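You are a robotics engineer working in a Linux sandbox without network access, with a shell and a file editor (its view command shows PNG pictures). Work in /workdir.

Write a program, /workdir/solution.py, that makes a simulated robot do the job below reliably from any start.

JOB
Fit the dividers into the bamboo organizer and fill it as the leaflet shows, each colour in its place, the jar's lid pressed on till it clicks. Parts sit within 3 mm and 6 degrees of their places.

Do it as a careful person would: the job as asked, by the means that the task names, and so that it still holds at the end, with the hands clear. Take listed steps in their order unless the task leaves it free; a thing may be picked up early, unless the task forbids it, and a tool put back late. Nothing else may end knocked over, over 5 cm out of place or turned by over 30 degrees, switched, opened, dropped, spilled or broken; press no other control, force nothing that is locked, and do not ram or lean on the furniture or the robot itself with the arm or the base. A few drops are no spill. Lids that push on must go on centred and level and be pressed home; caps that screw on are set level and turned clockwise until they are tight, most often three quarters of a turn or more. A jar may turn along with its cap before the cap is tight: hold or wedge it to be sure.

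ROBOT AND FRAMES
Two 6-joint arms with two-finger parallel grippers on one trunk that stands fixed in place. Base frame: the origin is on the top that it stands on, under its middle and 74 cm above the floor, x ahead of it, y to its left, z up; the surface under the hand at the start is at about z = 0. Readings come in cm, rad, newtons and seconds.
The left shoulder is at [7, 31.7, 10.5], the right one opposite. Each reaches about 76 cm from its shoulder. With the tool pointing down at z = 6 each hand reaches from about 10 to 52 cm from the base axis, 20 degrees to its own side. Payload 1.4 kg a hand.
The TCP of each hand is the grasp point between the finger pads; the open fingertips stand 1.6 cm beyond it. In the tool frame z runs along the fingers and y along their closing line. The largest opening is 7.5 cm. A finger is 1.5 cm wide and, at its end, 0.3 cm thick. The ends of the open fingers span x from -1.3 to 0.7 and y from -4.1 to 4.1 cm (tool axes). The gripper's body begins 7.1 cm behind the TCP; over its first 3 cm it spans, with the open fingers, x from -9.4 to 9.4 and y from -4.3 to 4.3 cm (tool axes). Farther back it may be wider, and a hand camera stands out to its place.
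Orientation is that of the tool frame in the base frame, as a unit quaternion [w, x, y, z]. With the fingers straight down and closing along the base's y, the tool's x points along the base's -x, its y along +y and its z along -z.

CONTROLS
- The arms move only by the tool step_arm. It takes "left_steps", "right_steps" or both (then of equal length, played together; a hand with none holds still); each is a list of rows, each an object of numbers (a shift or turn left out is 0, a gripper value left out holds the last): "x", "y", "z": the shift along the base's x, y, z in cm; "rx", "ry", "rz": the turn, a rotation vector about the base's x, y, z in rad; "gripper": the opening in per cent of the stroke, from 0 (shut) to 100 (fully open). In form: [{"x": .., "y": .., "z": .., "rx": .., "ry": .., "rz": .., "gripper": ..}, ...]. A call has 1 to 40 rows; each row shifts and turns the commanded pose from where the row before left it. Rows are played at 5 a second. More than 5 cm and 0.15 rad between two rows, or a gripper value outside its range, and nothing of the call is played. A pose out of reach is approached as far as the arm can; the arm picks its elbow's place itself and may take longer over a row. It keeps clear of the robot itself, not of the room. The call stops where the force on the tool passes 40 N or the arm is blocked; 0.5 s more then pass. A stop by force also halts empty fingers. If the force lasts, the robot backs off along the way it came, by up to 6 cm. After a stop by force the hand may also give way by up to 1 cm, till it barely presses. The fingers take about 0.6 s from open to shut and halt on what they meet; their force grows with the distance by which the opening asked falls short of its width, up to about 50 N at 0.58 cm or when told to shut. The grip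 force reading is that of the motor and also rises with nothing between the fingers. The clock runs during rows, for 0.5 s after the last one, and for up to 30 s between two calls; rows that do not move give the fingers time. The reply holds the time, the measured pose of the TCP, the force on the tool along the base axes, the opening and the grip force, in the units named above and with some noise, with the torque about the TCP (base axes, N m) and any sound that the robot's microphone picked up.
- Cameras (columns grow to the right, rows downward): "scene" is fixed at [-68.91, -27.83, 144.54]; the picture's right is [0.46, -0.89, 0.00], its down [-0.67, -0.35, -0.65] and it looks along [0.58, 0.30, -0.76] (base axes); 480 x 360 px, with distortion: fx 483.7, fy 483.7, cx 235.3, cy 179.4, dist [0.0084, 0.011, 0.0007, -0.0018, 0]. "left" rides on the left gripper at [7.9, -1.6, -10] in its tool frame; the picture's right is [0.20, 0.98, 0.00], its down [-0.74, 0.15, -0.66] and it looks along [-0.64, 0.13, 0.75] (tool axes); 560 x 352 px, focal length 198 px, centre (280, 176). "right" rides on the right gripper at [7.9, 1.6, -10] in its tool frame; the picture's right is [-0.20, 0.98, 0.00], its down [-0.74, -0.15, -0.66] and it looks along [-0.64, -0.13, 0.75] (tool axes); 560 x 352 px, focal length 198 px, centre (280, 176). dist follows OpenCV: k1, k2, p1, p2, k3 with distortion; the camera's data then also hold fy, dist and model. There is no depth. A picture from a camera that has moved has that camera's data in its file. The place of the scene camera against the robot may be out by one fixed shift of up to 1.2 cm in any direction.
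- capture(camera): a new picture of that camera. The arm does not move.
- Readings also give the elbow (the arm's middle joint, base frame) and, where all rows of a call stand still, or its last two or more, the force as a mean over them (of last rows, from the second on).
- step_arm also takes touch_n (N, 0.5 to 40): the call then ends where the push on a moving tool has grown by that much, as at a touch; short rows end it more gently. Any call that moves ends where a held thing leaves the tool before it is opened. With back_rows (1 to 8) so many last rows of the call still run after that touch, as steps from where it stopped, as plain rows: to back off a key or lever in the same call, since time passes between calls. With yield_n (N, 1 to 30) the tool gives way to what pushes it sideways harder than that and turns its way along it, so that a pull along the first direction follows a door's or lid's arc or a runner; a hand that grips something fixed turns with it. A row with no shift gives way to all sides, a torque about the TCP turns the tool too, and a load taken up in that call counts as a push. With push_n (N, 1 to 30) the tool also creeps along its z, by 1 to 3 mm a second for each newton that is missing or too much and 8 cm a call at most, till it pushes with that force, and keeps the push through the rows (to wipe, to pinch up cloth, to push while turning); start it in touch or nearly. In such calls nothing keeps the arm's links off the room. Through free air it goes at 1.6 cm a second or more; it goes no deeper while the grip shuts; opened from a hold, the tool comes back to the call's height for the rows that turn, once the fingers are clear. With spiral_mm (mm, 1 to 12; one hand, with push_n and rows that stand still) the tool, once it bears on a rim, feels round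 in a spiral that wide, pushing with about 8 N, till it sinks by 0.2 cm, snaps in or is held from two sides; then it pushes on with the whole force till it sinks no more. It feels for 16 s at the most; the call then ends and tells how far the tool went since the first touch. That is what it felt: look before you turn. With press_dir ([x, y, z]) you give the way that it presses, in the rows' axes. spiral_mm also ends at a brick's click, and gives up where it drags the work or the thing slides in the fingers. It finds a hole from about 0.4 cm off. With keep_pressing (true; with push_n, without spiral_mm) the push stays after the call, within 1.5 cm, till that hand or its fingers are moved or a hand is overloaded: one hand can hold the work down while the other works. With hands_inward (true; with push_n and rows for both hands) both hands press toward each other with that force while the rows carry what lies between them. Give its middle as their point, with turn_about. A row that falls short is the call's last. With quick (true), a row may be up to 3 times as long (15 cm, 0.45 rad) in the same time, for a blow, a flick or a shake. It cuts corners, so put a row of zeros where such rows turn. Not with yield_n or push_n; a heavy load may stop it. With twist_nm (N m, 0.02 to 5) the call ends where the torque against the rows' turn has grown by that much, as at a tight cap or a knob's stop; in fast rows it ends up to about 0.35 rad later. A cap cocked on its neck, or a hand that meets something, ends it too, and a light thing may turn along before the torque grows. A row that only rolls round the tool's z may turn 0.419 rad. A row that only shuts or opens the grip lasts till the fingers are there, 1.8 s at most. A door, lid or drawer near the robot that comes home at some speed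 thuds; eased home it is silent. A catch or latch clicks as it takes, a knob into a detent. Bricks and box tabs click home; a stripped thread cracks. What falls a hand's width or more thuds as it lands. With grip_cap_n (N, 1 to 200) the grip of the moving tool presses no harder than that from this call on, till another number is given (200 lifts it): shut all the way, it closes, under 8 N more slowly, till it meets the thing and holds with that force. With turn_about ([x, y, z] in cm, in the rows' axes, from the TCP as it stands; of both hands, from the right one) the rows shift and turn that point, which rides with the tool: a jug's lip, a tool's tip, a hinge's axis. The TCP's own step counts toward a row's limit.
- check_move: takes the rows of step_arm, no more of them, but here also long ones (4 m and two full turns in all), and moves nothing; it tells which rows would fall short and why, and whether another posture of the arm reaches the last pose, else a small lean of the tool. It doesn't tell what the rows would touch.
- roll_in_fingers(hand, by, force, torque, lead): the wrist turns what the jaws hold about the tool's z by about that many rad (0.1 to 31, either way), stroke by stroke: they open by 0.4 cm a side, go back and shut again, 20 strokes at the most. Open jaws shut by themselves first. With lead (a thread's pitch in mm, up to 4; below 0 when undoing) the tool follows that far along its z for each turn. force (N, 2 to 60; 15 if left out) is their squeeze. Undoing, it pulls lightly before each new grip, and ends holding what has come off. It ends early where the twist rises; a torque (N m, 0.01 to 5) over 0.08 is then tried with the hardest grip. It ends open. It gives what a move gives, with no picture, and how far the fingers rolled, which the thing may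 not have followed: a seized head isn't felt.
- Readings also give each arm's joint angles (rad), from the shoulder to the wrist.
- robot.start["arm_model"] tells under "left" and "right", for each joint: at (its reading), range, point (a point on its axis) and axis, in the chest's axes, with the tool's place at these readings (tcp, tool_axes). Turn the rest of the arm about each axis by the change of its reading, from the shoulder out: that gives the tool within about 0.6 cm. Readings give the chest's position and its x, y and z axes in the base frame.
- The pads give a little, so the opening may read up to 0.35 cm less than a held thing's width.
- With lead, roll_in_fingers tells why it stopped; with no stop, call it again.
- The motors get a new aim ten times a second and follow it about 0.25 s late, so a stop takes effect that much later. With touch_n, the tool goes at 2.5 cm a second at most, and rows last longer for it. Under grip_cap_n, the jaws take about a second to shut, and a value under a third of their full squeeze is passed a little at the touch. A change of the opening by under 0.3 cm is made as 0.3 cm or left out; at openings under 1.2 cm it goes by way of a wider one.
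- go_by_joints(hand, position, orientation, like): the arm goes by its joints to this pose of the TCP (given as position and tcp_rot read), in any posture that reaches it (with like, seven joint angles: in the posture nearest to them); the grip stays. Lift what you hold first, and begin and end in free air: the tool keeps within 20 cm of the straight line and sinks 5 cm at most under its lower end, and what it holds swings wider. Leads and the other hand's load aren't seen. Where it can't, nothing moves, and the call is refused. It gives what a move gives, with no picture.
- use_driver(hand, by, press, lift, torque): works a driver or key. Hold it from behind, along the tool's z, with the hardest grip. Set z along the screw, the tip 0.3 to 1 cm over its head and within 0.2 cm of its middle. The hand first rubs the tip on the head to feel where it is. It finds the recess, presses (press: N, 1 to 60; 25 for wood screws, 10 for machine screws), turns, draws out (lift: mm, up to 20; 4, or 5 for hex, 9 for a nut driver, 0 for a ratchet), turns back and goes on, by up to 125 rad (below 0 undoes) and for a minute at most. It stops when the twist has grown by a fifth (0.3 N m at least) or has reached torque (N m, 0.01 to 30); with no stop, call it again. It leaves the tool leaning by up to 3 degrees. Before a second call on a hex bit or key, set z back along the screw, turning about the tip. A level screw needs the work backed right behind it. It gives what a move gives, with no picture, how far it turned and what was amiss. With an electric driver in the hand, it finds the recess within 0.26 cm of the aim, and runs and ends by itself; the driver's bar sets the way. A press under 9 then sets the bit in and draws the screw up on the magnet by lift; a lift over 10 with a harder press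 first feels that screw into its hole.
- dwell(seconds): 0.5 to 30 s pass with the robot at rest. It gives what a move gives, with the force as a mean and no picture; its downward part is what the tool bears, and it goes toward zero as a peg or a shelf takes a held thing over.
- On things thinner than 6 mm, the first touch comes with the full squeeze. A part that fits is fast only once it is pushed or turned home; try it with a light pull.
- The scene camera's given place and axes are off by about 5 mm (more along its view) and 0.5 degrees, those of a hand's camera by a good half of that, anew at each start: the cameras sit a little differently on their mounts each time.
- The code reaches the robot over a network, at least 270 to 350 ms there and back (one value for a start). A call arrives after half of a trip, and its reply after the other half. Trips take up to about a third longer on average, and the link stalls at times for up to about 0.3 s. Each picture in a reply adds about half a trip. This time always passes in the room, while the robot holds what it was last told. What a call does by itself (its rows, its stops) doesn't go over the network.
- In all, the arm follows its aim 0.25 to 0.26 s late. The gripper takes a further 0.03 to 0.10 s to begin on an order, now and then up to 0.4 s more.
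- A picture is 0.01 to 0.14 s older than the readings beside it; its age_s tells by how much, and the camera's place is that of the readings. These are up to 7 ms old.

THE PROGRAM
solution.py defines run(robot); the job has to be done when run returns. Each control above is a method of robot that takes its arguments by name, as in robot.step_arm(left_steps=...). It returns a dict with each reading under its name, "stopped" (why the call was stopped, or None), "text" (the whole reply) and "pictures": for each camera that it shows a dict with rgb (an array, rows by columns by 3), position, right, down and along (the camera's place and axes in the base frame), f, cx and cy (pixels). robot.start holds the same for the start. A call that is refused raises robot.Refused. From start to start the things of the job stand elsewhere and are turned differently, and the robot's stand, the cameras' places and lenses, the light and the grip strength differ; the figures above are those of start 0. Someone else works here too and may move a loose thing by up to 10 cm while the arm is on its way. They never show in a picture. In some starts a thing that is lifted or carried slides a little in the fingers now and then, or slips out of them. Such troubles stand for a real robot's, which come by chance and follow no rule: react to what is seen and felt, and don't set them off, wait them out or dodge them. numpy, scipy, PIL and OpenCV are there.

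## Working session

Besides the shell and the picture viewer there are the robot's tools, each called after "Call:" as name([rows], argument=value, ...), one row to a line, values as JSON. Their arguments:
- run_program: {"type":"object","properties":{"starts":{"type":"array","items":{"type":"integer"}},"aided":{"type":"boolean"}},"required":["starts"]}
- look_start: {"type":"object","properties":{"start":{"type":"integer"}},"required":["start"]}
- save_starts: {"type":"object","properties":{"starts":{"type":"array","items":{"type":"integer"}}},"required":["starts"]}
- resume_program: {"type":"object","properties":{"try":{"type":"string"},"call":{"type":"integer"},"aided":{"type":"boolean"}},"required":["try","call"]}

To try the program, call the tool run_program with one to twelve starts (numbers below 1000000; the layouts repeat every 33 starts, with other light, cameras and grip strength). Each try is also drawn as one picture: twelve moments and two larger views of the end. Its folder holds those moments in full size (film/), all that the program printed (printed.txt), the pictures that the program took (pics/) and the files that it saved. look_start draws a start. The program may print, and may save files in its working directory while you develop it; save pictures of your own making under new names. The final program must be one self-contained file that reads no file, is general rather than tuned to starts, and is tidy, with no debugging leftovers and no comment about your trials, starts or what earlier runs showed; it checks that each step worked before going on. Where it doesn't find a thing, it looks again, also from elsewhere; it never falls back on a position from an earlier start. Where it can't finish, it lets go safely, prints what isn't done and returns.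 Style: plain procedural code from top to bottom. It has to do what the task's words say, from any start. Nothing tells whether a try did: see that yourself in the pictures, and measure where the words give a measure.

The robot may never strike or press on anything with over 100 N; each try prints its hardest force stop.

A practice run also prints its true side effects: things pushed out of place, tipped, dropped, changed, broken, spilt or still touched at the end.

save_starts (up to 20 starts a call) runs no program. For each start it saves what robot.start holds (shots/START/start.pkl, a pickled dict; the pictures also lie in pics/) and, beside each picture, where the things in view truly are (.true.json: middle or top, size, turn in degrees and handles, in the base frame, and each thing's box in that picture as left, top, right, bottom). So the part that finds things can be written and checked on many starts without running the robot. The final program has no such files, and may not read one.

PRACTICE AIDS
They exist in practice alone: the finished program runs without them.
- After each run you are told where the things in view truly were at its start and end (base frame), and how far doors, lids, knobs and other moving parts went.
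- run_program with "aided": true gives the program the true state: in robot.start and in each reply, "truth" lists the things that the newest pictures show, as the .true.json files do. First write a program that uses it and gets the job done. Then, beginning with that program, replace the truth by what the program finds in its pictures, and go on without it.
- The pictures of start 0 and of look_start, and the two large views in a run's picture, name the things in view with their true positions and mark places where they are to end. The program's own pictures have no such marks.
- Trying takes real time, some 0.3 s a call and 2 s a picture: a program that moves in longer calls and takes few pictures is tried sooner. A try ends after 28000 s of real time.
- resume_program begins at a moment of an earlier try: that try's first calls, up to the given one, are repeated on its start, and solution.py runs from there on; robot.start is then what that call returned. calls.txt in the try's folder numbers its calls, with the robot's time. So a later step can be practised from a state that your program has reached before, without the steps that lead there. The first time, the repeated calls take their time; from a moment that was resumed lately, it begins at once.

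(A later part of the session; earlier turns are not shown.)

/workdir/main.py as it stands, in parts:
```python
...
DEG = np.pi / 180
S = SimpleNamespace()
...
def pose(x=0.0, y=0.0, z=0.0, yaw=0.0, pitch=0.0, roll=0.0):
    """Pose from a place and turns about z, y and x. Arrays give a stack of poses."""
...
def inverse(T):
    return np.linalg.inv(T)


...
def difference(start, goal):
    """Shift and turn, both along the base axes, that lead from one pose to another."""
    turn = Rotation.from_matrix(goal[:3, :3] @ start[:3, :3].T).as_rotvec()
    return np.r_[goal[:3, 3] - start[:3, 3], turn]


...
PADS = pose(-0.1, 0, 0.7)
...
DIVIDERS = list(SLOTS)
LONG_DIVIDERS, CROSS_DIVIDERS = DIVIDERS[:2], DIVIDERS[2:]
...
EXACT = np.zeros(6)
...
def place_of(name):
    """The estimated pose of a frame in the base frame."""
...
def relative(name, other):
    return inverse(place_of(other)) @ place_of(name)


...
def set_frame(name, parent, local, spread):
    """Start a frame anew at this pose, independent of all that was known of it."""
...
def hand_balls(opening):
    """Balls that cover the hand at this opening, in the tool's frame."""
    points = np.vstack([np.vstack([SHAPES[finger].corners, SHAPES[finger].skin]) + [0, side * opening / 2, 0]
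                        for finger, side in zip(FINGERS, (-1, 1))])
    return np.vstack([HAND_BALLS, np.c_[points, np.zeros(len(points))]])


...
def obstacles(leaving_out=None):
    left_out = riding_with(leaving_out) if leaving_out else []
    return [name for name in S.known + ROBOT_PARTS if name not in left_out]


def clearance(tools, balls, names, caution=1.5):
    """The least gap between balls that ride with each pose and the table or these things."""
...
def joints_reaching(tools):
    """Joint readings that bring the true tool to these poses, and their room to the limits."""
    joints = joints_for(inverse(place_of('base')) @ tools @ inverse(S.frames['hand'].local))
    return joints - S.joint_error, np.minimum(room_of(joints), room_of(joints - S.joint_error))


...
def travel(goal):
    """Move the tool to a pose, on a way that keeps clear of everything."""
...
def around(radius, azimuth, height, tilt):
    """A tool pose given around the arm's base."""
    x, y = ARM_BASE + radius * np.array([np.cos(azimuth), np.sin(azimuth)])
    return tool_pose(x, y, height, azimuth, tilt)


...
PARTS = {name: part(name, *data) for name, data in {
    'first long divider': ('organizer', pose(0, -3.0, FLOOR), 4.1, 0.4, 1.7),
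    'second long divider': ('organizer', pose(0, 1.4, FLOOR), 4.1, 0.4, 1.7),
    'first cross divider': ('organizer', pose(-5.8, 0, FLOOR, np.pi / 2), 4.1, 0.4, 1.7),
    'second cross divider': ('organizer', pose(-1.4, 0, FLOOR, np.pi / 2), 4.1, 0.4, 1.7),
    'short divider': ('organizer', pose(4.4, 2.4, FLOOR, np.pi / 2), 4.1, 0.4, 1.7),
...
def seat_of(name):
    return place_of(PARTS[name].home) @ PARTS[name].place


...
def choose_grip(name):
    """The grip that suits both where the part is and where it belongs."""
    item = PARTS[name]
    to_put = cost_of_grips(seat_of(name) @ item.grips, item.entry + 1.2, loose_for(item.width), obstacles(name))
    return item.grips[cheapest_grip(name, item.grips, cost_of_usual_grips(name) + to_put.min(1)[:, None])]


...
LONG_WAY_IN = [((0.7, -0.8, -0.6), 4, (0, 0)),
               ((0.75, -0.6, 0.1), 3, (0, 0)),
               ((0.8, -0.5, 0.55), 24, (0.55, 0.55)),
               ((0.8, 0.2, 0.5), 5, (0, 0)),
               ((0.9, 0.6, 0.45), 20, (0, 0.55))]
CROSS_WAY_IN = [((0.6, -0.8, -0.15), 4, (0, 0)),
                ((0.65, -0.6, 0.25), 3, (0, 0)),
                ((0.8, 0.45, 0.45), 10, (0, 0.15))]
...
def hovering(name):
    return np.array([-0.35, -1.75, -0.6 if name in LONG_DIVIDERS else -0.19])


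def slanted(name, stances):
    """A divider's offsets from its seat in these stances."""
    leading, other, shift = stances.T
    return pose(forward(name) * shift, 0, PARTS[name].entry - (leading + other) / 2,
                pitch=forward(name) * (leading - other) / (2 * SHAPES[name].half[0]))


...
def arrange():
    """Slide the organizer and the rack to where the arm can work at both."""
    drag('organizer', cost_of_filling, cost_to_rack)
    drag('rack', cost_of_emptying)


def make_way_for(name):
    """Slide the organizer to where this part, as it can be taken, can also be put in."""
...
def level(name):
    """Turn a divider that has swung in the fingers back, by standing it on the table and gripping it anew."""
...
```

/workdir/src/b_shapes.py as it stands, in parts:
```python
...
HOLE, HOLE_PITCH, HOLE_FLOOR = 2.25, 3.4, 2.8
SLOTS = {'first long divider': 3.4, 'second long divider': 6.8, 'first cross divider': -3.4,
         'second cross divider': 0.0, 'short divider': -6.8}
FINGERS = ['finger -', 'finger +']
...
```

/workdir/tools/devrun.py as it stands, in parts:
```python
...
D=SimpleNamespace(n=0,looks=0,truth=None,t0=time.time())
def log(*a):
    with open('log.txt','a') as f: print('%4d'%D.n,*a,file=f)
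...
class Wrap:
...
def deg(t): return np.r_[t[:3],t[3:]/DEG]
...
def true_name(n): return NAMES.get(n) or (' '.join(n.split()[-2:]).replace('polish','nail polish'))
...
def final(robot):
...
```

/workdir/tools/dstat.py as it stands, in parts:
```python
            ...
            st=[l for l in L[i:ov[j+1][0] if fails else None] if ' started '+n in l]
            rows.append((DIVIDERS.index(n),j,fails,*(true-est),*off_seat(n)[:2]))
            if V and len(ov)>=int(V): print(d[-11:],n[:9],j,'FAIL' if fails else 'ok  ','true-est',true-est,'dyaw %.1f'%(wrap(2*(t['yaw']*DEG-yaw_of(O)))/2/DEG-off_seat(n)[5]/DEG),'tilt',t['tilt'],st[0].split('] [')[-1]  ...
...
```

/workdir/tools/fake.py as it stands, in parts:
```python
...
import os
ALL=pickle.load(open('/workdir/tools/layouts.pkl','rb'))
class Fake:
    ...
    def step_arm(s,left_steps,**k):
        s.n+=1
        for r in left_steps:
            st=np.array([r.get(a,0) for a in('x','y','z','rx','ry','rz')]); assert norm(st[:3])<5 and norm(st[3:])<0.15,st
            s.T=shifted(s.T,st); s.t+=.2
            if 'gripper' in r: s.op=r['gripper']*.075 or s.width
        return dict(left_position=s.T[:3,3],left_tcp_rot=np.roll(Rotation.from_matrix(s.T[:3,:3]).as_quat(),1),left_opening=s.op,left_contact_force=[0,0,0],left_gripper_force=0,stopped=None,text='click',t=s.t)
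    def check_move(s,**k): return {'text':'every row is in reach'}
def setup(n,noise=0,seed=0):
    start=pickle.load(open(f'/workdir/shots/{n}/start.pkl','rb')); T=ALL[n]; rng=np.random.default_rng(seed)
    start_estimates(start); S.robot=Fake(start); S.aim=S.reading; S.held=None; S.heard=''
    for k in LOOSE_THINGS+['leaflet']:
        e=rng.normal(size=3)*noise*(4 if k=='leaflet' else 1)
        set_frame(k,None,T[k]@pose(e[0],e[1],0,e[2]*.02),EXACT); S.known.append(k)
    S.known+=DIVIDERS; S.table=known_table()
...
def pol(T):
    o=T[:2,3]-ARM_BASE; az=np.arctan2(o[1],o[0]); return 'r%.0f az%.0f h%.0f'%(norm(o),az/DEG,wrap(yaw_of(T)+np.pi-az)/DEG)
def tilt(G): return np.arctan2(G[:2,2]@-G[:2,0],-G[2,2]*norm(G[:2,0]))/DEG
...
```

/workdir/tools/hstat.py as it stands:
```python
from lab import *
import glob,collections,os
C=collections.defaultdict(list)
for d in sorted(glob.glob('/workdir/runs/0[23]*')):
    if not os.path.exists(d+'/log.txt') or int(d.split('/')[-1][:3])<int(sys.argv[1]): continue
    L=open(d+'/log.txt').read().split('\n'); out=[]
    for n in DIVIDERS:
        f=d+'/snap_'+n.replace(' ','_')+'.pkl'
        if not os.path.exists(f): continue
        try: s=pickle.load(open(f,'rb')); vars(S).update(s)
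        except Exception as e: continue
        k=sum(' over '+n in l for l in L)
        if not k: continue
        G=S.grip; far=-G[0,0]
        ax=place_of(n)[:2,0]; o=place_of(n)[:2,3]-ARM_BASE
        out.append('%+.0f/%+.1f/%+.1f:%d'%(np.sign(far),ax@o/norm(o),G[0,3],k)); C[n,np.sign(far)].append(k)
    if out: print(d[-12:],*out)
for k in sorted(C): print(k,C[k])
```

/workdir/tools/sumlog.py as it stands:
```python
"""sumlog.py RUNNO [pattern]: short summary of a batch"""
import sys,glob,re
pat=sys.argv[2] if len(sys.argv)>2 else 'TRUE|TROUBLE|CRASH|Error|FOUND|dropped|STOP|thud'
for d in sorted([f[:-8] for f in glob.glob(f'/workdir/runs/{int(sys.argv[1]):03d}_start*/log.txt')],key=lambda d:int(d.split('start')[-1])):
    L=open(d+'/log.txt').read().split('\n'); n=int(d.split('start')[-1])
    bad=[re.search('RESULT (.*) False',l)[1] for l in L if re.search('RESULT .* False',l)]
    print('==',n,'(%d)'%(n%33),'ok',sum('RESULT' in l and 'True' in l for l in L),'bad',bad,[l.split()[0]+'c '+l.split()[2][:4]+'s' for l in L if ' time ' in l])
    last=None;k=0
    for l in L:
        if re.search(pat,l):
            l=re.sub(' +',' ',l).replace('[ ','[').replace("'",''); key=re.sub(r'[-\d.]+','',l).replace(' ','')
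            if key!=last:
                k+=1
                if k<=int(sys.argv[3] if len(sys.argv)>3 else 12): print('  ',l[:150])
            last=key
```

```bash
cd /workdir; cat tools/full_dev.py; cat > tools/x_level.py <<'E'
"""full run, with two dividers first swung in the fingers and levelled again"""
import sys; sys.path.insert(0,'/workdir/tools')
from devrun import *
def truth_of(name):
    t=max([t for t in D.truth if t['name']==true_name(name)],key=lambda t:t['centre'][2]); c=(place_of(name)@pose(z=2))[:3,3]
    return 'true-est',t['centre']-c,'tilt',t['tilt'],'est %.1f'%(np.arccos(min(1,place_of(name)[2,2]))/DEG),'swing',deg(difference(S.grip,relative('hand',name)))
def run(robot):
    real=M.put_in; done=set(); rng=np.random.default_rng(int(robot.start['left_position'][0]*1000))
    def put(name):
        if name in ('second long divider','short divider') and name not in done:
            done.add(name); G=S.grip; a=rng.choice([-20,-12,-7,7,10])
            try:
                S.grip=G@PADS@pose(pitch=a*DEG)@inverse(PADS); level(name); log('LEVEL swung',a,*truth_of(name))
            except NoWay as e: log('LEVEL skipped',a,e)
            S.grip=G; level(name); log('LEVEL back',*truth_of(name))
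        real(name)
    M.put_in=put
    M.run(Wrap(robot)); final(robot)
E
cp tools/x_level.py solution.py; export OMP_NUM_THREADS=1 OPENBLAS_NUM_THREADS=1; cat > /tmp/reach.py <<'E'
import sys; sys.path.insert(0,'/workdir/tools')
from fake import *
for n in range(33):
    setup(n); travel(around(27,0,17,.4)); M.arrange(); out=[]
    for k in DIVIDERS:
        try: G=choose_grip(k)
        except Trouble: M.make_way_for(k); G=choose_grip(k)
        st=np.array([hovering(k)+[-.3,-.3,0],hovering(k)]+[a[0] for a in (LONG_WAY_IN if k in LONG_DIVIDERS else CROSS_WAY_IN)])
        tools=seat_of(k)@slanted(k,st)@G
        out.append('%+.0f t%.0f %.2f/%.2f'%(np.sign(G[0,0]),tilt(G),joints_reaching(tools)[1].min(),clearance(tools,hand_balls(.4),obstacles(k)).min()))
        set_frame(k,PARTS[k].home,PARTS[k].place,EXACT)
    print(n,pol(place_of('organizer')),*out,sep=' | ',flush=True)
E
cd tools; timeout 560 python3 /tmp/reach.py
```

```text
import sys; sys.path.insert(0,'/workdir/tools')
from devrun import *
def run(robot):
    try: M.run(Wrap(robot)); save('end'); final(robot)
    except Exception: log('CRASH',traceback.format_exc()); print('CRASH')
    log('time',time.time()-D.t0)
0 | r32 az-10 h-6 | +1 t16 0.51/2.00 | +1 t24 0.68/2.00 | +1 t16 0.24/1.85 | +1 t16 0.30/1.85 | +1 t16 0.27/2.00
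1 | r38 az-16 h-18 | +1 t32 0.79/2.00 | +1 t24 0.64/2.00 | +1 t24 0.26/1.89 | +1 t32 0.40/2.00 | +1 t24 0.38/2.00
2 | r43 az-32 h-55 | +1 t24 0.29/2.00 | +1 t32 0.52/2.00 | +1 t24 0.61/2.00 | +1 t24 0.69/2.00 | +1 t32 0.94/2.00
3 | r44 az-30 h-37 | +1 t24 0.42/2.00 | +1 t24 0.50/2.00 | +1 t32 0.44/2.00 | +1 t32 0.61/2.00 | +1 t32 0.72/2.00
4 | r38 az-31 h-25 | +1 t32 0.75/2.00 | +1 t24 0.62/2.00 | +1 t32 0.40/2.00 | +1 t32 0.51/2.00 | +1 t32 0.50/2.00
5 | r44 az-10 h-24 | +1 t32 0.69/2.00 | +1 t32 0.75/2.00 | +1 t32 0.24/2.00 | +1 t32 0.41/2.00 | +1 t32 0.49/1.99
6 | r35 az-13 h-16 | +1 t32 0.81/2.00 | +1 t32 0.83/2.00 | +1 t32 0.31/2.00 | +1 t32 0.38/2.00 | +1 t24 0.34/2.00
7 | r32 az-9 h-12 | +1 t32 0.82/2.00 | +1 t32 0.83/2.00 | +1 t24 0.30/1.89 | +1 t24 0.35/1.89 | +1 t24 0.29/2.00
8 | r46 az-13 h-58 | +1 t32 0.24/2.00 | +1 t32 0.42/2.00 | +1 t32 0.64/2.00 | +1 t32 0.81/2.00 | +1 t24 0.77/1.49
9 | r31 az-12 h-6 | +1 t24 0.67/2.00 | +1 t32 0.84/2.00 | +1 t16 0.25/1.85 | +1 t16 0.30/1.85 | +1 t16 0.26/2.00
10 | r34 az-4 h-45 | +1 t32 0.63/2.00 | +1 t32 0.67/2.00 | +1 t24 0.59/2.00 | +1 t24 0.64/2.00 | +1 t32 0.78/2.00
11 | r33 az-12 h-9 | +1 t16 0.50/2.00 | +1 t24 0.67/2.00 | +1 t24 0.25/1.89 | +1 t24 0.31/1.89 | +1 t24 0.26/2.00
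12 | r32 az-5 h-16 | +1 t32 0.80/2.00 | +1 t32 0.82/2.00 | +1 t32 0.36/2.00 | +1 t32 0.41/2.00 | +1 t24 0.34/2.00
13 | r31 az-9 h-13 | +1 t32 0.81/2.00 | +1 t32 0.82/2.00 | +1 t24 0.32/1.89 | +1 t32 0.37/2.00 | +1 t24 0.29/2.00
14 | r45 az-9 h-52 | +1 t32 0.39/2.00 | +1 t32 0.52/2.00 | +1 t32 0.65/2.00 | +1 t32 0.78/2.00 | +1 t32 0.90/1.50
15 | r32 az-6 h-14 | +1 t24 0.65/2.00 | +1 t32 0.83/2.00 | +1 t16 0.30/1.85 | +1 t16 0.36/1.85 | +1 t16 0.34/2.00
16 | r41 az-7 h-57 | +1 t32 0.44/2.00 | +1 t32 0.53/2.00 | +1 t24 0.66/2.00 | +1 t24 0.72/2.00 | +1 t24 0.80/1.49
17 | r33 az-10 h-16 | +1 t32 0.81/2.00 | +1 t32 0.83/2.00 | +1 t32 0.33/2.00 | +1 t32 0.40/2.00 | +1 t24 0.34/2.00
18 | r33 az-13 h-14 | +1 t24 0.65/2.00 | +1 t32 0.83/2.00 | +1 t16 0.28/1.85 | +1 t24 0.36/1.89 | +1 t16 0.34/2.00
19 | r48 az-32 h-51 | +1 t32 0.22/2.00 | +1 t24 0.32/2.00 | +1 t32 0.37/2.00 | +1 t32 0.69/2.00 | +1 t32 0.86/1.56
20 | r34 az-10 h-17 | +1 t32 0.80/2.00 | +1 t32 0.83/2.00 | +1 t24 0.32/1.89 | +1 t24 0.39/1.89 | +1 t24 0.36/2.00
21 | r33 az-5 h-16 | +1 t32 0.81/2.00 | +1 t32 0.83/2.00 | +1 t32 0.34/2.00 | +1 t32 0.40/2.00 | +1 t24 0.34/2.00
22 | r43 az-33 h-28 | +1 t32 0.67/2.00 | +1 t32 0.74/2.00 | +1 t32 0.33/2.00 | +1 t32 0.48/2.00 | +1 t32 0.56/2.00
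23 | r31 az-8 h-13 | +1 t24 0.66/2.00 | +1 t24 0.67/2.00 | +1 t24 0.32/1.89 | +1 t24 0.37/1.89 | +1 t24 0.29/2.00
24 | r33 az-12 h-16 | +1 t32 0.81/2.00 | +1 t32 0.83/2.00 | +1 t24 0.32/1.89 | +1 t24 0.38/1.89 | +1 t24 0.35/2.00
25 | r33 az-13 h-11 | +1 t24 0.66/2.00 | +1 t32 0.84/2.00 | +1 t24 0.26/1.89 | +1 t24 0.33/1.89 | +1 t16 0.31/2.00
26 | r33 az-5 h-14 | +1 t24 0.65/2.00 | +1 t32 0.84/2.00 | +1 t24 0.30/1.89 | +1 t24 0.36/1.89 | +1 t16 0.34/2.00
27 | r34 az-9 h-15 | +1 t32 0.81/2.00 | +1 t32 0.83/2.00 | +1 t24 0.29/1.89 | +1 t24 0.36/1.89 | +1 t16 0.35/2.00
28 | r32 az-9 h-11 | +1 t32 0.82/2.00 | +1 t32 0.83/2.00 | +1 t24 0.28/1.89 | +1 t32 0.34/2.00 | +1 t24 0.28/2.00
29 | r31 az-10 h-0 | +1 t24 0.67/2.00 | +1 t32 0.84/2.00 | +1 t16 0.22/1.85 | +1 t16 0.27/1.85 | +1 t16 0.21/2.00
30 | r30 az-8 h-13 | +1 t24 0.66/2.00 | +1 t32 0.80/2.00 | +1 t24 0.32/1.89 | +1 t24 0.36/1.89 | +1 t24 0.27/2.00
31 | r35 az-9 h-13 | +1 t24 0.65/2.00 | +1 t24 0.66/2.00 | +1 t24 0.27/1.89 | +1 t24 0.34/1.89 | +1 t16 0.34/2.00
32 | r34 az-12 h-18 | +1 t24 0.64/2.00 | +1 t32 0.83/2.00 | +1 t16 0.29/1.85 | +1 t16 0.37/1.85 | +1 t16 0.38/2.00
```

Call:
run_program(starts=[44,46,81,84,54,90], aided=true)

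```text
start 44: the program ran to its end; ended at 1254 s after 805 calls; force stops 0; side effects: none; picture: runs/041_start44/film.png
truly, at the start (base frame, cm): bamboo organizer middle [40.4, 22.6, 2.3], turned -150.0 degrees; long divider middle [54.3, 42.1, 2.5], turned -162.0 degrees; long divider middle [53.2, 45.4, 2.5], turned -162.0 degrees; cross divider middle [52.1, 48.6, 2.5], turned -162.0 degrees; cross divider middle [51.1, 51.8, 2.5], turned -162.0 degrees; short divider middle [50.0, 55.0, 2.5], turned -162.0 degrees; red nail polish middle [24.6, 28.6, 4.0], turned -106.0 degrees; teal nail polish middle [12.2, 20.3, 4.0], turned -124.0 degrees; yellow nail polish middle [19.0, 14.3, 4.0], turned -120.0 degrees; blue nail polish middle [9.5, 9.2, 4.0], turned -108.0 degrees; lipstick stand middle [29.9, 2.4, 2.7], turned -142.0 degrees; pink lipstick middle [25.7, 12.9, 3.6], turned -119.0 degrees; orange lipstick middle [22.0, 8.8, 3.6], turned -134.0 degrees; purple lipstick middle [26.8, 6.4, 3.6], turned -139.0 degrees; cotton swab jar middle [14.9, -1.8, 3.5], turned -134.0 degrees; jar lid middle [35.5, -4.4, 0.7], turned -111.0 degrees
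truly, at the end (base frame, cm): bamboo organizer middle [38.8, 22.6, 2.3], turned 160.0 degrees; long divider middle [38.3, 21.3, 2.5], turned 160.0 degrees; long divider middle [39.8, 25.4, 2.5], turned 160.0 degrees; cross divider middle [40.1, 22.0, 2.5], turned -110.0 degrees; cross divider middle [44.3, 20.6, 2.5], turned -110.0 degrees; short divider middle [33.8, 21.8, 2.5], turned -110.0 degrees; red nail polish middle [48.0, 24.7, 4.5], turned -106.0 degrees; teal nail polish middle [43.9, 26.4, 4.5], turned -122.0 degrees; yellow nail polish middle [46.6, 20.6, 4.5], turned -111.0 degrees; blue nail polish middle [42.5, 22.1, 4.5], turned -66.0 degrees; lipstick stand middle [36.4, 29.0, 3.2], turned 160.0 degrees; pink lipstick middle [39.6, 27.9, 6.9], turned -111.0 degrees; orange lipstick middle [36.4, 28.9, 6.9], turned -124.0 degrees; purple lipstick middle [33.3, 30.1, 6.9], turned -148.0 degrees; cotton swab jar middle [30.6, 20.9, 4.0], turned -105.0 degrees; jar lid middle [30.6, 20.9, 7.4], turned -108.0 degrees
All parts are in place.

start 46: the program ran to its end; ended at 1377 s after 881 calls; force stops 0; side effects: none; picture: runs/041_start46/film.png
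truly, at the start (base frame, cm): bamboo organizer middle [37.5, 24.9, 2.3], turned -145.0 degrees; long divider middle [71.5, 32.5, 2.5], turned -101.0 degrees; long divider middle [68.2, 33.1, 2.5], turned -101.0 degrees; cross divider middle [64.8, 33.7, 2.5], turned -101.0 degrees; cross divider middle [61.5, 34.4, 2.5], turned -101.0 degrees; short divider middle [58.2, 35.0, 2.5], turned -101.0 degrees; red nail polish middle [24.8, 35.0, 4.0], turned -145.0 degrees; teal nail polish middle [16.2, 21.3, 4.0], turned -124.0 degrees; yellow nail polish middle [9.3, 10.2, 4.0], turned -147.0 degrees; blue nail polish middle [16.7, 9.2, 4.0], turned -152.0 degrees; pink lipstick middle [29.4, 11.0, 3.6], turned -137.0 degrees; purple lipstick middle [12.2, 14.8, 3.6], turned -100.0 degrees; cotton swab jar middle [13.3, -3.1, 3.5], turned -120.0 degrees; jar lid middle [23.4, -10.3, 0.7], turned -129.0 degrees; cactus middle [29.3, -44.9, 8.1], turned -135.0 degrees; divider rack middle [64.8, 33.7, 0.9], turned -101.0 degrees
truly, at the end (base frame, cm): bamboo organizer middle [35.3, 23.0, 2.3], turned 151.0 degrees; long divider middle [34.6, 21.8, 2.5], turned 151.0 degrees; long divider middle [36.8, 25.7, 2.5], turned 151.0 degrees; cross divider middle [36.5, 22.3, 2.5], turned -119.0 degrees; cross divider middle [40.4, 20.2, 2.5], turned -119.0 degrees; short divider middle [30.3, 23.0, 2.5], turned -118.0 degrees; red nail polish middle [44.8, 23.6, 4.5], turned -166.0 degrees; teal nail polish middle [40.9, 25.8, 4.5], turned -152.0 degrees; yellow nail polish middle [42.7, 19.8, 4.5], turned -114.0 degrees; blue nail polish middle [38.9, 21.9, 4.5], turned -125.0 degrees; lipstick stand middle [34.0, 29.6, 3.2], turned -29.0 degrees; pink lipstick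 middle [37.0, 28.0, 6.9], turned -125.0 degrees; orange lipstick middle [33.9, 29.6, 6.9], turned -129.0 degrees; purple lipstick middle [31.1, 31.3, 6.9], turned -100.0 degrees; cotton swab jar middle [26.8, 22.7, 4.0], turned -103.0 degrees; jar lid middle [26.8, 22.7, 7.4], turned -116.0 degrees
All parts are in place.

start 81: the program ran to its end; ended at 1392 s after 881 calls; force stops 0; side effects: none; picture: runs/041_start81/film.png
truly, at the start (base frame, cm): bamboo organizer middle [37.9, 27.6, 2.3], turned -141.0 degrees; long divider middle [64.4, 41.6, 2.5], turned -102.0 degrees; long divider middle [61.0, 42.3, 2.5], turned -102.0 degrees; cross divider middle [57.7, 43.0, 2.5], turned -102.0 degrees; cross divider middle [54.4, 43.7, 2.5], turned -102.0 degrees; short divider middle [51.1, 44.4, 2.5], turned -102.0 degrees; red nail polish middle [25.0, 17.1, 4.0], turned -126.0 degrees; teal nail polish middle [18.4, 28.0, 4.0], turned -170.0 degrees; yellow nail polish middle [12.6, 15.3, 4.0], turned -152.0 degrees; blue nail polish middle [19.0, 10.7, 4.0], turned -122.0 degrees; lipstick stand middle [32.6, 3.1, 2.7], turned -137.0 degrees; pink lipstick middle [21.7, 21.0, 3.6], turned -129.0 degrees; orange lipstick middle [27.8, 5.5, 3.6], turned -132.0 degrees; purple lipstick middle [18.8, 1.7, 3.6], turned -121.0 degrees; cotton swab jar middle [12.3, -2.6, 3.5], turned -128.0 degrees; jar lid middle [22.0, -4.4, 0.7], turned -140.0 degrees
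truly, at the end (base frame, cm): bamboo organizer middle [38.3, 27.2, 2.3], turned 168.0 degrees; long divider middle [37.9, 25.8, 2.5], turned 168.0 degrees; long divider middle [38.9, 30.1, 2.5], turned 168.0 degrees; cross divider middle [39.6, 26.8, 2.5], turned -102.0 degrees; cross divider middle [43.9, 25.9, 2.5], turned -102.0 degrees; short divider middle [33.4, 25.7, 2.5], turned -102.0 degrees; red nail polish middle [47.1, 30.6, 4.5], turned -112.0 degrees; teal nail polish middle [42.8, 31.6, 4.5], turned 144.0 degrees; yellow nail polish middle [46.4, 26.3, 4.5], turned -150.0 degrees; blue nail polish middle [41.9, 27.2, 4.5], turned -97.0 degrees; lipstick stand middle [35.0, 33.1, 3.2], turned 168.0 degrees; pink lipstick middle [38.2, 32.4, 6.9], turned -128.0 degrees; orange lipstick middle [35.0, 33.1, 6.9], turned -96.0 degrees; purple lipstick middle [31.7, 33.8, 6.9], turned -102.0 degrees; cotton swab jar middle [30.3, 24.3, 4.0], turned -126.0 degrees; jar lid middle [30.3, 24.3, 7.4], turned -128.0 degrees
All parts are in place.

start 84: the program ran to its end; ended at 1772 s after 1135 calls; force stops 0; side effects: none; picture: runs/041_start84/film.png
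truly, at the start (base frame, cm): bamboo organizer middle [40.3, 21.0, 2.3], turned -134.0 degrees; long divider middle [56.2, 48.0, 2.5], turned -121.0 degrees; long divider middle [53.3, 49.8, 2.5], turned -121.0 degrees; cross divider middle [50.4, 51.5, 2.5], turned -121.0 degrees; cross divider middle [47.6, 53.3, 2.5], turned -121.0 degrees; short divider middle [44.7, 55.1, 2.5], turned -121.0 degrees; red nail polish middle [20.8, 23.7, 4.0], turned -159.0 degrees; teal nail polish middle [16.8, 14.5, 4.0], turned -135.0 degrees; yellow nail polish middle [7.8, 17.0, 4.0], turned -148.0 degrees; blue nail polish middle [9.5, 2.4, 4.0], turned -150.0 degrees; lipstick stand middle [34.9, 0.7, 2.7], turned -133.0 degrees; pink lipstick middle [33.8, 7.6, 3.6], turned -109.0 degrees; orange lipstick middle [22.5, 11.9, 3.6], turned -159.0 degrees; purple lipstick middle [22.7, 17.8, 3.6], turned -129.0 degrees; cotton swab jar middle [12.8, -4.4, 3.5], turned -159.0 degrees; jar lid middle [22.5, -5.9, 0.7], turned -141.0 degrees
truly, at the end (base frame, cm): bamboo organizer middle [38.8, 22.9, 2.3], turned 159.0 degrees; long divider middle [38.3, 21.5, 2.5], turned 159.0 degrees; long divider middle [39.8, 25.6, 2.5], turned 159.0 degrees; cross divider middle [40.1, 22.3, 2.5], turned -111.0 degrees; cross divider middle [44.2, 20.7, 2.5], turned -111.0 degrees; short divider middle [33.9, 22.2, 2.5], turned -111.0 degrees; red nail polish middle [48.3, 24.8, 4.5], turned -158.0 degrees; teal nail polish middle [43.9, 26.4, 4.5], turned -139.0 degrees; yellow nail polish middle [46.6, 20.8, 4.5], turned -129.0 degrees; blue nail polish middle [42.4, 22.2, 4.5], turned 31.0 degrees; lipstick stand middle [36.4, 29.3, 3.2], turned -21.0 degrees; pink lipstick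 middle [39.6, 28.2, 6.9], turned -116.0 degrees; orange lipstick middle [36.4, 29.4, 6.9], turned -109.0 degrees; purple lipstick middle [33.1, 30.7, 6.9], turned -142.0 degrees; cotton swab jar middle [30.3, 21.5, 4.0], turned -131.0 degrees; jar lid middle [30.3, 21.5, 7.4], turned -131.0 degrees
All parts are in place.

start 54: the program ran to its end; ended at 1271 s after 837 calls; force stops 0; side effects: none; picture: runs/041_start54/film.png
truly, at the start (base frame, cm): bamboo organizer middle [38.7, 27.1, 2.3], turned -132.0 degrees; long divider middle [59.0, 42.9, 2.5], turned -157.0 degrees; long divider middle [57.6, 46.0, 2.5], turned -157.0 degrees; cross divider middle [56.3, 49.2, 2.5], turned -157.0 degrees; cross divider middle [55.0, 52.3, 2.5], turned -157.0 degrees; short divider middle [53.6, 55.4, 2.5], turned -157.0 degrees; red nail polish middle [23.0, 17.3, 4.0], turned -127.0 degrees; teal nail polish middle [14.9, 16.6, 4.0], turned -134.0 degrees; yellow nail polish middle [10.0, 12.0, 4.0], turned -137.0 degrees; blue nail polish middle [2.6, 11.5, 4.0], turned -111.0 degrees; lipstick stand middle [36.4, 0.0, 2.7], turned -96.0 degrees; pink lipstick middle [28.8, 14.3, 3.6], turned -116.0 degrees; orange lipstick middle [18.9, 12.4, 3.6], turned -141.0 degrees; purple lipstick middle [25.7, 8.5, 3.6], turned -124.0 degrees; cotton swab jar middle [13.8, -5.5, 3.5], turned -149.0 degrees; jar lid middle [30.3, -10.4, 0.7], turned -127.0 degrees
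truly, at the end (base frame, cm): bamboo organizer middle [39.1, 26.3, 2.3], turned 161.0 degrees; long divider middle [38.6, 25.0, 2.5], turned 162.0 degrees; long divider middle [40.0, 29.2, 2.5], turned 162.0 degrees; cross divider middle [40.4, 25.9, 2.5], turned -108.0 degrees; cross divider middle [44.6, 24.5, 2.5], turned -109.0 degrees; short divider middle [34.1, 25.4, 2.5], turned -108.0 degrees; red nail polish middle [48.1, 28.7, 4.5], turned -128.0 degrees; teal nail polish middle [44.1, 30.2, 4.5], turned -126.0 degrees; yellow nail polish middle [46.9, 24.5, 4.5], turned -95.0 degrees; blue nail polish middle [42.7, 25.8, 4.5], turned -91.0 degrees; lipstick stand middle [36.4, 32.5, 3.2], turned -18.0 degrees; pink lipstick middle [39.7, 31.4, 6.9], turned -88.0 degrees; orange lipstick middle [36.4, 32.5, 6.9], turned -103.0 degrees; purple lipstick middle [33.2, 33.6, 6.9], turned -120.0 degrees; cotton swab jar middle [30.7, 24.4, 4.0], turned -131.0 degrees; jar lid middle [30.7, 24.4, 7.4], turned -123.0 degrees
All parts are in place.

start 90: the program ran to its end; ended at 1459 s after 925 calls; force stops 0; side effects: none; picture: runs/041_start90/film.png
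truly, at the start (base frame, cm): bamboo organizer middle [41.0, 22.3, 2.3], turned -117.0 degrees; long divider middle [63.1, 36.5, 2.5], turned -135.0 degrees; long divider middle [60.8, 38.9, 2.5], turned -135.0 degrees; cross divider middle [58.4, 41.4, 2.5], turned -135.0 degrees; cross divider middle [56.0, 43.8, 2.5], turned -135.0 degrees; short divider middle [53.6, 46.2, 2.5], turned -135.0 degrees; red nail polish middle [22.1, 31.5, 4.0], turned -95.0 degrees; teal nail polish middle [16.2, 22.4, 4.0], turned -159.0 degrees; yellow nail polish middle [19.1, 15.0, 4.0], turned -156.0 degrees; blue nail polish middle [10.3, 6.1, 4.0], turned -119.0 degrees; lipstick stand middle [29.0, 4.0, 2.7], turned -145.0 degrees; pink lipstick middle [28.1, 11.6, 3.6], turned -128.0 degrees; orange lipstick middle [23.0, 10.4, 3.6], turned -157.0 degrees; purple lipstick middle [12.4, 12.5, 3.6], turned -110.0 degrees; cotton swab jar middle [16.3, -0.2, 3.5], turned -115.0 degrees; jar lid middle [31.3, -8.7, 0.7], turned -106.0 degrees
truly, at the end (base frame, cm): bamboo organizer middle [39.1, 22.5, 2.3], turned 154.0 degrees; long divider middle [38.5, 21.3, 2.5], turned 154.0 degrees; long divider middle [40.4, 25.2, 2.5], turned 154.0 degrees; cross divider middle [40.4, 21.9, 2.5], turned -116.0 degrees; cross divider middle [44.3, 19.9, 2.5], turned -116.0 degrees; short divider middle [34.1, 22.3, 2.5], turned -116.0 degrees; red nail polish middle [48.5, 23.7, 4.5], turned -119.0 degrees; teal nail polish middle [44.7, 25.6, 4.5], turned 172.0 degrees; yellow nail polish middle [46.7, 19.7, 4.5], turned -156.0 degrees; blue nail polish middle [42.7, 21.6, 4.5], turned -74.0 degrees; lipstick stand middle [37.5, 29.1, 3.2], turned 154.0 degrees; pink lipstick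 middle [40.6, 27.5, 6.9], turned -100.0 degrees; orange lipstick middle [37.5, 29.1, 6.9], turned -100.0 degrees; purple lipstick middle [34.4, 30.7, 6.9], turned -82.0 degrees; cotton swab jar middle [30.6, 21.7, 4.0], turned -116.0 degrees; jar lid middle [30.6, 21.7, 7.4], turned -97.0 degrees
All parts are in place.
```

```bash
cd /workdir; export OMP_NUM_THREADS=1 OPENBLAS_NUM_THREADS=1; python3 tools/sumlog.py 041 'TRUE|TROUBLE|CRASH|Error|FOUND|dropped|STOP|thud|caught|FINAL|replan|LEVEL' 40; cd tools; python3 acc.py 041; python3 hstat.py 41 2>/dev/null; cat acc.py
```

```text
== 44 (11) ok 17 bad [] []
    27 FOUND organizer [58.54 -0.27 -0. ] -> [40.25 22.73 0. ]
    51 TRUE moved bamboo organizer [40.4 22.6 2.3] -> [38.3 23.3 2.3] tilt 0
    137 LEVEL swung -20 true-est [0.18 -0.03 -0.03] tilt 0 est 0.6 swing [1.4 0.02 -0.18 -0.13 -0.19 0.2 ]
    149 LEVEL back true-est [0.17 -0.03 -0.03] tilt 0 est 1.2 swing [3.02 0.03 -0.46 -0.1 -1.27 0.25]
    306 LEVEL swung -7 true-est [0.01 -0.02 -0.03] tilt 0 est 1.2 swing [-0.35 0.01 0.05 0.03 -0.64 0.07]
    317 LEVEL back true-est [0.02 -0.03 -0.11] tilt 0 est 2.6 swing [0.01 0.01 -0.07 -0.03 -2.44 0.08]
    804 FINAL
== 46 (13) ok 17 bad [] []
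    52 TRUE moved bamboo organizer [37.5 24.9 2.3] -> [34.9 23.5 2.3] tilt 0
    162 LEVEL swung -7 true-est [0.13 -0.31 -0.07] tilt 0 est 1.0 swing [0.42 0.01 -0.03 0.04 -0.89 -0.01]
    176 LEVEL back true-est [0.07 -0.41 -0.1 ] tilt 0 est 0.9 swing [1.16 0.01 -0.05 0.02 -1.06 0. ]
    328 LEVEL swung 10 true-est [-0.21 0.04 0.01] tilt 0 est 0.8 swing [-0.51 0. -0.15 0.07 -0.71 0.01]
    343 LEVEL back true-est [-0.03 -0.27 -0.09] tilt 0 est 1.2 swing [-0.85 0.01 -0.06 0.04 -1.18 0.01]
    880 FINAL
== 54 (21) ok 17 bad [] []
    136 LEVEL swung -7 true-est [0.05 -0.09 -0. ] tilt 0 est 0.5 swing [0.36 0. 0.07 -0.06 -0.59 0.07]
    152 LEVEL back true-est [0.01 -0.13 0.1 ] tilt 0 est 0.7 swing [1.48 0.01 0.09 -0.05 -0.55 0.12]
    320 LEVEL swung 10 true-est [-0.03 0.04 -0.1 ] tilt 0 est 1.8 swing [-0.07 0. -0. 0.04 -1.35 0.06]
    331 LEVEL back true-est [-0.2 -0.29 0.05] tilt 0 est 1.9 swing [-0.39 0.01 0.05 0.07 -2.14 0.05]
    836 FINAL red:0.27/0.0/0 sta:0.28/0.0/0 pin:0.20/0.0/0 ora:0.28/0.0/0 pur:0.27/0.0/0
== 81 (15) ok 17 bad [] []
    200 LEVEL swung -12 true-est [0.45 -0.17 -0.09] tilt 0 est 0.4 swing [0.5 -0. -0.21 0.02 -0.38 -0.11]
    212 LEVEL back true-est [0.46 -0.16 -0. ] tilt 0 est 0.2 swing [1.64 -0. -0.36 0.01 -0.39 -0.06]
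    277 caught first cross divider [-0.04 -0.14 3.58 0.01 0.08 0. ] None
    385 LEVEL swung 10 true-est [0.19 0.06 0.04] tilt 1 est 1.4 swing [-0.03 0.01 -0.31 0.03 -1.59 0.05]
    396 LEVEL back true-est [0.17 -0.16 -0.02] tilt 0 est 1.8 swing [-0.31 0.01 -0.31 0. -1.5 0.05]
    532 TRUE inhand yellow polish [0.2 0.05 -1.71] tilt 2 (2) op 1.54
    880 FINAL pin:0.22/0.0/0
== 84 (18) ok 17 bad [] []
    51 TRUE moved bamboo organizer [40.3 21. 2.3] -> [38.1 22.8 2.3] tilt 0
    137 LEVEL swung 7 true-est [1.58 0.88 -0.07] tilt 0 est 1.3 swing [-0.06 0.01 -0.2 0.01 -1.39 0.08]
    149 LEVEL back true-est [2.42 0.76 0.04] tilt 0 est 0.9 swing [-0.4 0.02 -0.35 -0.04 -1.1 0.1 ]
    152 TRUE inhand second long divider [2.19 -0.29 -0.49] tilt 3 (3) op 0.31
    176 caught second long divider [-0.67 -0.11 2.46 -0. 0.18 -0. ] None
    196 TRUE inhand second long divider [3.08 -0.9 0.09] tilt 7 (6) op 0.31
    196 caught second long divider [-0.25 -0.08 2.89 -0. 0.11 -0. ] None
    219 TRUE inhand second long divider [3.44 -1.03 0.44] tilt 5 (4) op 0.31
    230 caught second long divider [0.01 -0.04 1.62 -0. 0.01 -0.01] None
    234 TRUE inhand second long divider [3.61 -1.1 0.58] tilt 14 (14) op 0.31
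    254 caught second long divider [0.03 -0.13 2.21 -0.02 -0. 0. ] None
    256 TRUE inhand second long divider [3.9 -1.29 0.47] tilt 12 (11) op 0.31
    286 caught second long divider [0.51 -0.1 1.52 -0.01 -0.02 -0. ] None
    288 TRUE inhand second long divider [4.17 -1.35 0.73] tilt 15 (14) op 0.31
    296 TROUBLE second long divider the arm stopped: out of reach at [put, put_in, choose_turn, level, set_opening, send]
    304 TROUBLE second long divider the second long divider is not where it was at [pick_up, grasp, reach_for]
    487 LEVEL swung -12 true-est [-0.05 -0.1 -0.04] tilt 0 est 1.9 swing [-0.26 0.01 -0.14 0.01 -1.95 0.12]
    498 LEVEL back true-est [0.14 0.07 -0.06] tilt 0 est 1.7 swing [-0.44 0.02 -0.15 0.01 -1.54 0.01]
    820 caught stand [0.12 -0.1 3.74 -0.01 0. -0. ] None
   1010 TROUBLE purple lipstick the arm stopped: out of reach at [put, put_in, leave_in_place, let_go, send]
   1134 FINAL pur:0.32/0.0/0
== 90 (24) ok 17 bad [] []
    53 TRUE moved bamboo organizer [41. 22.3 2.3] -> [38.8 22.5 2.3] tilt 0
    173 TRUE inhand second long divider [-0.16 -0.3 -0.45] tilt 1 (1) op 0.3
    187 LEVEL swung -7 true-est [0.04 -0.22 0.05] tilt 0 est 0.7 swing [0.04 0. 0.04 0.1 -0.32 -0.1 ]
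    202 LEVEL back true-est [-0.03 -0.3 -0.03] tilt 0 est 1.1 swing [1.28 0.01 0.11 0.08 -0.96 0.02]
    353 LEVEL swung 10 true-est [-0.05 -0.19 -0.2 ] tilt 1 est 2.4 swing [0.55 -0. -0.2 0.05 -1.91 -0.03]
    364 LEVEL back true-est [-0.13 -0.21 -0.2 ] tilt 0 est 0.6 swing [0.41 0. -0.26 -0.01 -0.66 0.05]
    924 FINAL
== s/041_start44
red polish     placed true [0.07 0.08] est [0.11 0.1 ] | end true [0.07 0.08] est [0.11 0.1 ]
teal polish    placed true [ 0.11 -0.12] est [ 0.13 -0.05] | end true [ 0.11 -0.12] est [ 0.13 -0.05]
yellow polish  placed true [-0.01  0.01] est [0.06 0.04] | end true [-0.01  0.01] est [0.06 0.04]
blue polish    placed true [-0.05  0.  ] est [-0.03  0.  ] | end true [-0.05  0.  ] est [-0.03  0.  ]
stand          placed true [0.01 0.1 ] est [0.08 0.01] | end true [0.04 0.01] est [0.08 0.01]
jar            placed true [-0.05 -0.06] est [-0.03 -0.07] | end true [-0.18  0.  ] est [-0.03 -0.05]
== s/041_start46
red polish     placed true [-0.02  0.07] est [0.04 0.02] | end true [-0.02  0.07] est [0.04 0.02]
teal polish    placed true [0.06 0.04] est [0.04 0.04] | end true [0.06 0.04] est [0.04 0.04]
yellow polish  placed true [-0.02  0.01] est [-0.    0.02] | end true [-0.02  0.01] est [-0.01  0.02]
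blue polish    placed true [-0.08  0.02] est [-0.02 -0.01] | end true [-0.08  0.02] est [-0.02 -0.01]
stand          placed true [-0.01 -0.03] est [0.02 0.06] | end true [-0.06  0.06] est [0.02 0.06]
jar            placed true [-0.01 -0.02] est [0.05 0.04] | end true [-0.2   0.11] est [-0.17  0.1 ]
== s/041_start54
red polish     placed true [0.27 0.  ] est [0.12 0.02] | end true [0.27 0.  ] est [0.12 0.02]
teal polish    placed true [ 0.14 -0.12] est [ 0.06 -0.06] | end true [ 0.14 -0.12] est [ 0.06 -0.06]
yellow polish  placed true [ 0.04 -0.04] est [ 0.1  -0.01] | end true [ 0.04 -0.04] est [ 0.1  -0.02]
blue polish    placed true [0.03 0.1 ] est [0.04 0.07] | end true [0.03 0.1 ] est [0.04 0.07]
stand          placed true [0.11 0.09] est [0.11 0.1 ] | end true [0.17 0.22] est [0.11 0.1 ]
jar            placed true [-0.01  0.23] est [0.11 0.07] | end true [0.02 0.13] est [0.1  0.07]
== s/041_start81
red polish     placed true [0.1  0.04] est [ 0.13 -0.05] | end true [0.1  0.04] est [ 0.13 -0.05]
teal polish    placed true [ 0.11 -0.04] est [ 0.05 -0.06] | end true [ 0.11 -0.04] est [ 0.05 -0.06]
yellow polish  placed true [-0.11 -0.  ] est [-0.14 -0.03] | end true [-0.11 -0.  ] est [-0.14 -0.03]
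blue polish    placed true [0.08 0.05] est [-0.03  0.05] | end true [0.08 0.05] est [-0.03  0.05]
stand          placed true [0.05 0.12] est [0.07 0.1 ] | end true [0.05 0.12] est [0.07 0.1 ]
jar            placed true [0.04 0.02] est [-0.04  0.07] | end true [-0.08  0.1 ] est [-0.04  0.07]
== s/041_start84
red polish     placed true [-0.17 -0.12] est [-0.01 -0.07] | end true [-0.19  0.02] est [-0.02 -0.07]
teal polish    placed true [ 0.07 -0.02] est [0.16 0.04] | end true [0.09 0.1 ] est [0.16 0.04]
yellow polish  placed true [-0.07 -0.12] est [ 0.02 -0.08] | end true [-0.03 -0.03] est [ 0.02 -0.08]
blue polish    placed true [-0.05  0.  ] est [0.01 0.06] | end true [-0.01  0.16] est [0.01 0.06]
stand          placed true [0.13 0.09] est [0.17 0.03] | end true [0.13 0.09] est [0.17 0.03]
jar            placed true [ 0.13 -0.05] est [ 0.09 -0.09] | end true [ 0.13 -0.05] est [ 0.09 -0.09]
== s/041_start90
red polish     placed true [0.03 0.09] est [0.09 0.02] | end true [0.08 0.  ] est [0.09 0.02]
teal polish    placed true [-0.07 -0.04] est [-0.06 -0.03] | end true [-0.07 -0.04] est [-0.06 -0.03]
yellow polish  placed true [-0.06 -0.01] est [-0. -0.] | end true [-0.06 -0.01] est [-0. -0.]
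blue polish    placed true [-0.03  0.03] est [-0.01  0.02] | end true [-0.03  0.03] est [-0.01  0.02]
stand          placed true [0.02 0.01] est [-0.    0.02] | end true [-0.07 -0.03] est [-0.    0.02]
jar            placed true [-0.01  0.05] est [0.12 0.04] | end true [-0.01  0.05] est [0.12 0.05]
"""acc.py RUN... : true against estimated offsets of the loose parts, when placed and at the end"""
import sys,glob,re,pickle
from devrun import *
def org(tr):
    o=[t for t in tr if t['name']=='bamboo organizer']
    if not o: return None
    O=pose(*o[0]['centre'][:2],0,o[0]['yaw']*DEG)
    A=[[0,0]];B=[o[0]['centre'][:2]]
    for n in DIVIDERS:
        c=(O@PARTS[n].place)[:2,3]; ts=[t for t in tr if t['name']==true_name(n) and norm(np.array(t['centre'][:2])-c)<0.4]
    return O
def offs(tr,n):
    O=org(tr)
    if O is None: return None
    p=PARTS[n]; P=p.place if p.home=='organizer' else PARTS[p.home].place@p.place
    ts=[t for t in tr if t['name']==true_name(n)]
    if not ts: return None
    return (inverse(O@P)@np.r_[ts[0]['centre'],1])[:2]
def est(n):
    p=PARTS[n]; P=p.place if p.home=='organizer' else PARTS[p.home].place@p.place
    return carry(inverse(P)@relative(n,'organizer'),SHAPES[n].middle)[0,:2]
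if __name__=='__main__':
  for run in sys.argv[1:]:
    for d in sorted(glob.glob(f'/workdir/runs/{run}*')):
        txt=open(d+'/log.txt').read(); calls=np.array(sorted(int(f[-8:-4]) for f in glob.glob(d+'/look_*')))
        print('==',d[-13:])
        def at(c):
            c=calls[calls<=c].max(); s,p,tr=pickle.load(open(d+'/look_%04d.pkl'%c,'rb')); vars(S).update(s); return tr
        lid=re.findall(r'(\d+) RESULT lid',txt); 
        for n in POLISHES+['stand','jar']:
            m=re.findall(r'(\d+) RESULT '+n+' True',txt)
            if not m: continue
            c=int(m[0]); tr=at(c); a=offs(tr,n)
            vars(S).update(pickle.load(open(d+'/snap_%s.pkl'%n.replace(' ','_'),'rb'))); e=est(n)
            tr=at(int(lid[0])+8 if lid else 99999); b=offs(tr,n); f=est(n)
            print('%-14s placed true'%n,a,'est',e,'| end true',b,'est',f)
```

```bash
cd /workdir; awk '$1>=990 && $1<=1060' runs/041_start84/log.txt | cut -c1-170; awk '$1>=286 && $1<=300' runs/041_start84/log.txt | cut -c1-170; sed -n '1005,1013p;290,298p' runs/041_start84/calls.txt; cat tools/see.py | head -30
```

```text
 993 over purple lipstick [ 0.08  0.01  2.89  0.29 -0.42 -0.  ] None
 994 lower purple lipstick [2.34 2.32 0.  ] [ 0.7 -0.6  0.1]
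 995 lower purple lipstick [1.79 1.78 0.  ] [ 0.1 -0.7 -0.4]
 996 lower purple lipstick [1.24 1.23 0.  ] [ 1.1  0.3 -0.5]
 997 lower purple lipstick [0.69 0.76 0.  ] [ 0.1 -0.5  1.4]
1003 middle purple lipstick [-0.15  0.02] [-0.2, -1.0, 5.4]
1004 middle purple lipstick [-0.12  0.03] [1.8, -0.6, 7.1]
1005 middle purple lipstick [-0.1   0.02] [1.8, -0.9, 6.8]
1006 middle purple lipstick [-0.09  0.01] [0.5, -0.1, 6.3]
1007 middle purple lipstick [-0.07 -0.  ] [2.4, 0.3, 6.5]
1008 middle purple lipstick [-0.05 -0.05] [0.3, -0.8, 7.3]
1010 TROUBLE purple lipstick the arm stopped: out of reach at ['put', 'put_in', 'leave_in_place', 'let_go', 'send']
1013 SITS purple lipstick [ 0.19 -0.07  0.2  -0.38  1.13 -0.  ] 
1014 SITS purple lipstick [ 0.07 -0.08  0.   -0.07 -0.01 -0.  ] 
1014 RESULT purple lipstick True
1014 SNAP purple_lipstick
1021 SITS stand [0.16 0.03 0.01 0.07 0.07 0.08] 
1021 RESULT stand True
1021 SNAP stand
1022 grip jar cost 1.7 [0.   0.2  6.09] tilt 8
1037 closed jar 4.84 29.7
1048 over jar [-0.05 -0.04  4.34 -0.13  0.07 -0.  ] None
1049 lower jar [3.79 3.68 0.  ] [ 1.4 -0.5 -0.1]
1050 lower jar [3.24 3.25 0.  ] [0.2 0.1 0.5]
1051 lower jar [2.69 2.7  0.  ] [ 0.4 -0.4  0.3]
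1052 lower jar [2.14 2.21 0.  ] [ 0.3 -0.4  0.5]
1053 lower jar [1.59 1.51 0.  ] [-0.1  0.4 -0.7]
1054 lower jar [1.04 1.05 0.  ] [ 1.  -0.2 -0.6]
1055 lower jar [0.49 0.55 0.  ] [-0.7  1.4  0. ]
1058 middle jar [ 0.04 -0.02] [0.4, 0.2, 0.3]
 286 lower second long divider [0.87 1.52 4.  ] [-3.2  0.6  7.7]
 286 caught second long divider [ 0.51 -0.1   1.52 -0.01 -0.02 -0.  ] None
 288 TRUE inhand second long divider [ 4.17 -1.35  0.73] tilt 15 (14) op 0.31
 292 press 0.41 [2.2 0.1 7.2]
 293 press 0.25 [ 2.2 -0.1  6.5]
 294 press 0.05 [ 1.5 -0.6  6.6]
 295 press -0.15 [2.  0.9 6.2]
 296 TROUBLE second long divider the arm stopped: out of reach at ['put', 'put_in', 'choose_turn', 'level', 'set_opening', 'send']
 299 weak second long divider 0.41 len 255
 300 grip second long divider cost 0.4 [ 0.2  -0.    3.78] tilt 8
290 504.8 s step_arm
291 511.9 s step_arm
292 513.2 s step_arm
293 514.4 s step_arm
294 515.7 s step_arm
295 517.0 s step_arm
296 519.5 s step_arm
297 521.0 s step_arm
298 523.2 s step_arm
1005 1581.2 s step_arm
1006 1582.2 s step_arm
1007 1583.3 s step_arm
1008 1584.3 s step_arm
1009 1585.4 s step_arm
1010 1587.8 s step_arm
1011 1589.3 s step_arm
1012 1591.5 s step_arm
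1013 1591.9 s capture
"""see.py RUN call... [k=2] [crop=x0,y0,x1,y1] [raw=1] : replay looks and overlay"""
from lab import *
import glob
def load(run,call):
    call=max(k for k in (int(f[-8:-4]) for f in glob.glob(f'/workdir/runs/{run}/look_*')) if k<=call)
    d,p,tr=pickle.load(open(f'/workdir/runs/{run}/look_{call:04d}.pkl','rb')); d.pop('calls'); d.pop('looks'); vars(S).update({'tries':0,'random':np.random.default_rng(0)}|d); return p,tr
def replay(run,call,closely=()):
    p,tr=load(run,call); S.robot=SimpleNamespace(capture=lambda camera:{'pictures':{'left':p}})
    mv=M.make_view; keep=[]
    M.make_view=lambda q:keep.append(mv(q)) or keep[0]
    try: seen=M.look(*closely)
    finally: M.make_view=mv
    return keep[0],tr
if __name__=='__main__':
    o=dict(a.split('=') for a in sys.argv[2:] if '=' in a); ims=[]
    for c in [int(a) for a in sys.argv[2:] if '=' not in a]:
        v,tr=replay(sys.argv[1],c,o['closely'].split(',') if 'closely' in o else ()); k=float(o.get('k',1)); k=int(k); crop=eval(o.get('crop','(0,0,560,280)'))
        print(c,'seen',sorted(v.seen),'lost',S.lost)
        if o.get('raw'): ims.append(cv2.resize(v.rgb[crop[1]:crop[3],crop[0]:crop[2],::-1].astype(np.uint8),None,fx=k,fy=k,interpolation=cv2.INTER_CUBIC))
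        if o.get('raw')!='2': ims.append(overlay(v,k=k,crop=crop))
        cv2.putText(ims[-1],str(c),(3,14),0,.5,(0,0,255),2)
    cv2.imwrite('/workdir/v/a.png',sheet(ims,int(o.get('n',3))))
```

```bash
cd /workdir; cat > solution.py <<'E'
def run(robot):
    print(robot.start['text'])
    print(robot.step_arm(left_steps=[{'gripper': 17.3}], grip_cap_n=200)['text'])
    print(robot.step_arm(left_steps=[{}]*2)['text'])
E
cd tools; export OMP_NUM_THREADS=1; python3 see.py 041_start84 123 137 149 152 196 234 k=1 n=3
```

```text
123 seen ['rack', 'second long divider'] lost set()
137 seen ['rack', 'second long divider'] lost set()
149 seen ['organizer', 'rack', 'second long divider'] lost set()
152 seen ['organizer', 'pink lipstick', 'rack', 'second long divider', 'stand'] lost set()
196 seen ['organizer', 'pink lipstick', 'rack', 'second long divider', 'stand'] lost set()
234 seen ['organizer', 'pink lipstick', 'rack', 'second long divider', 'stand'] lost set()
```

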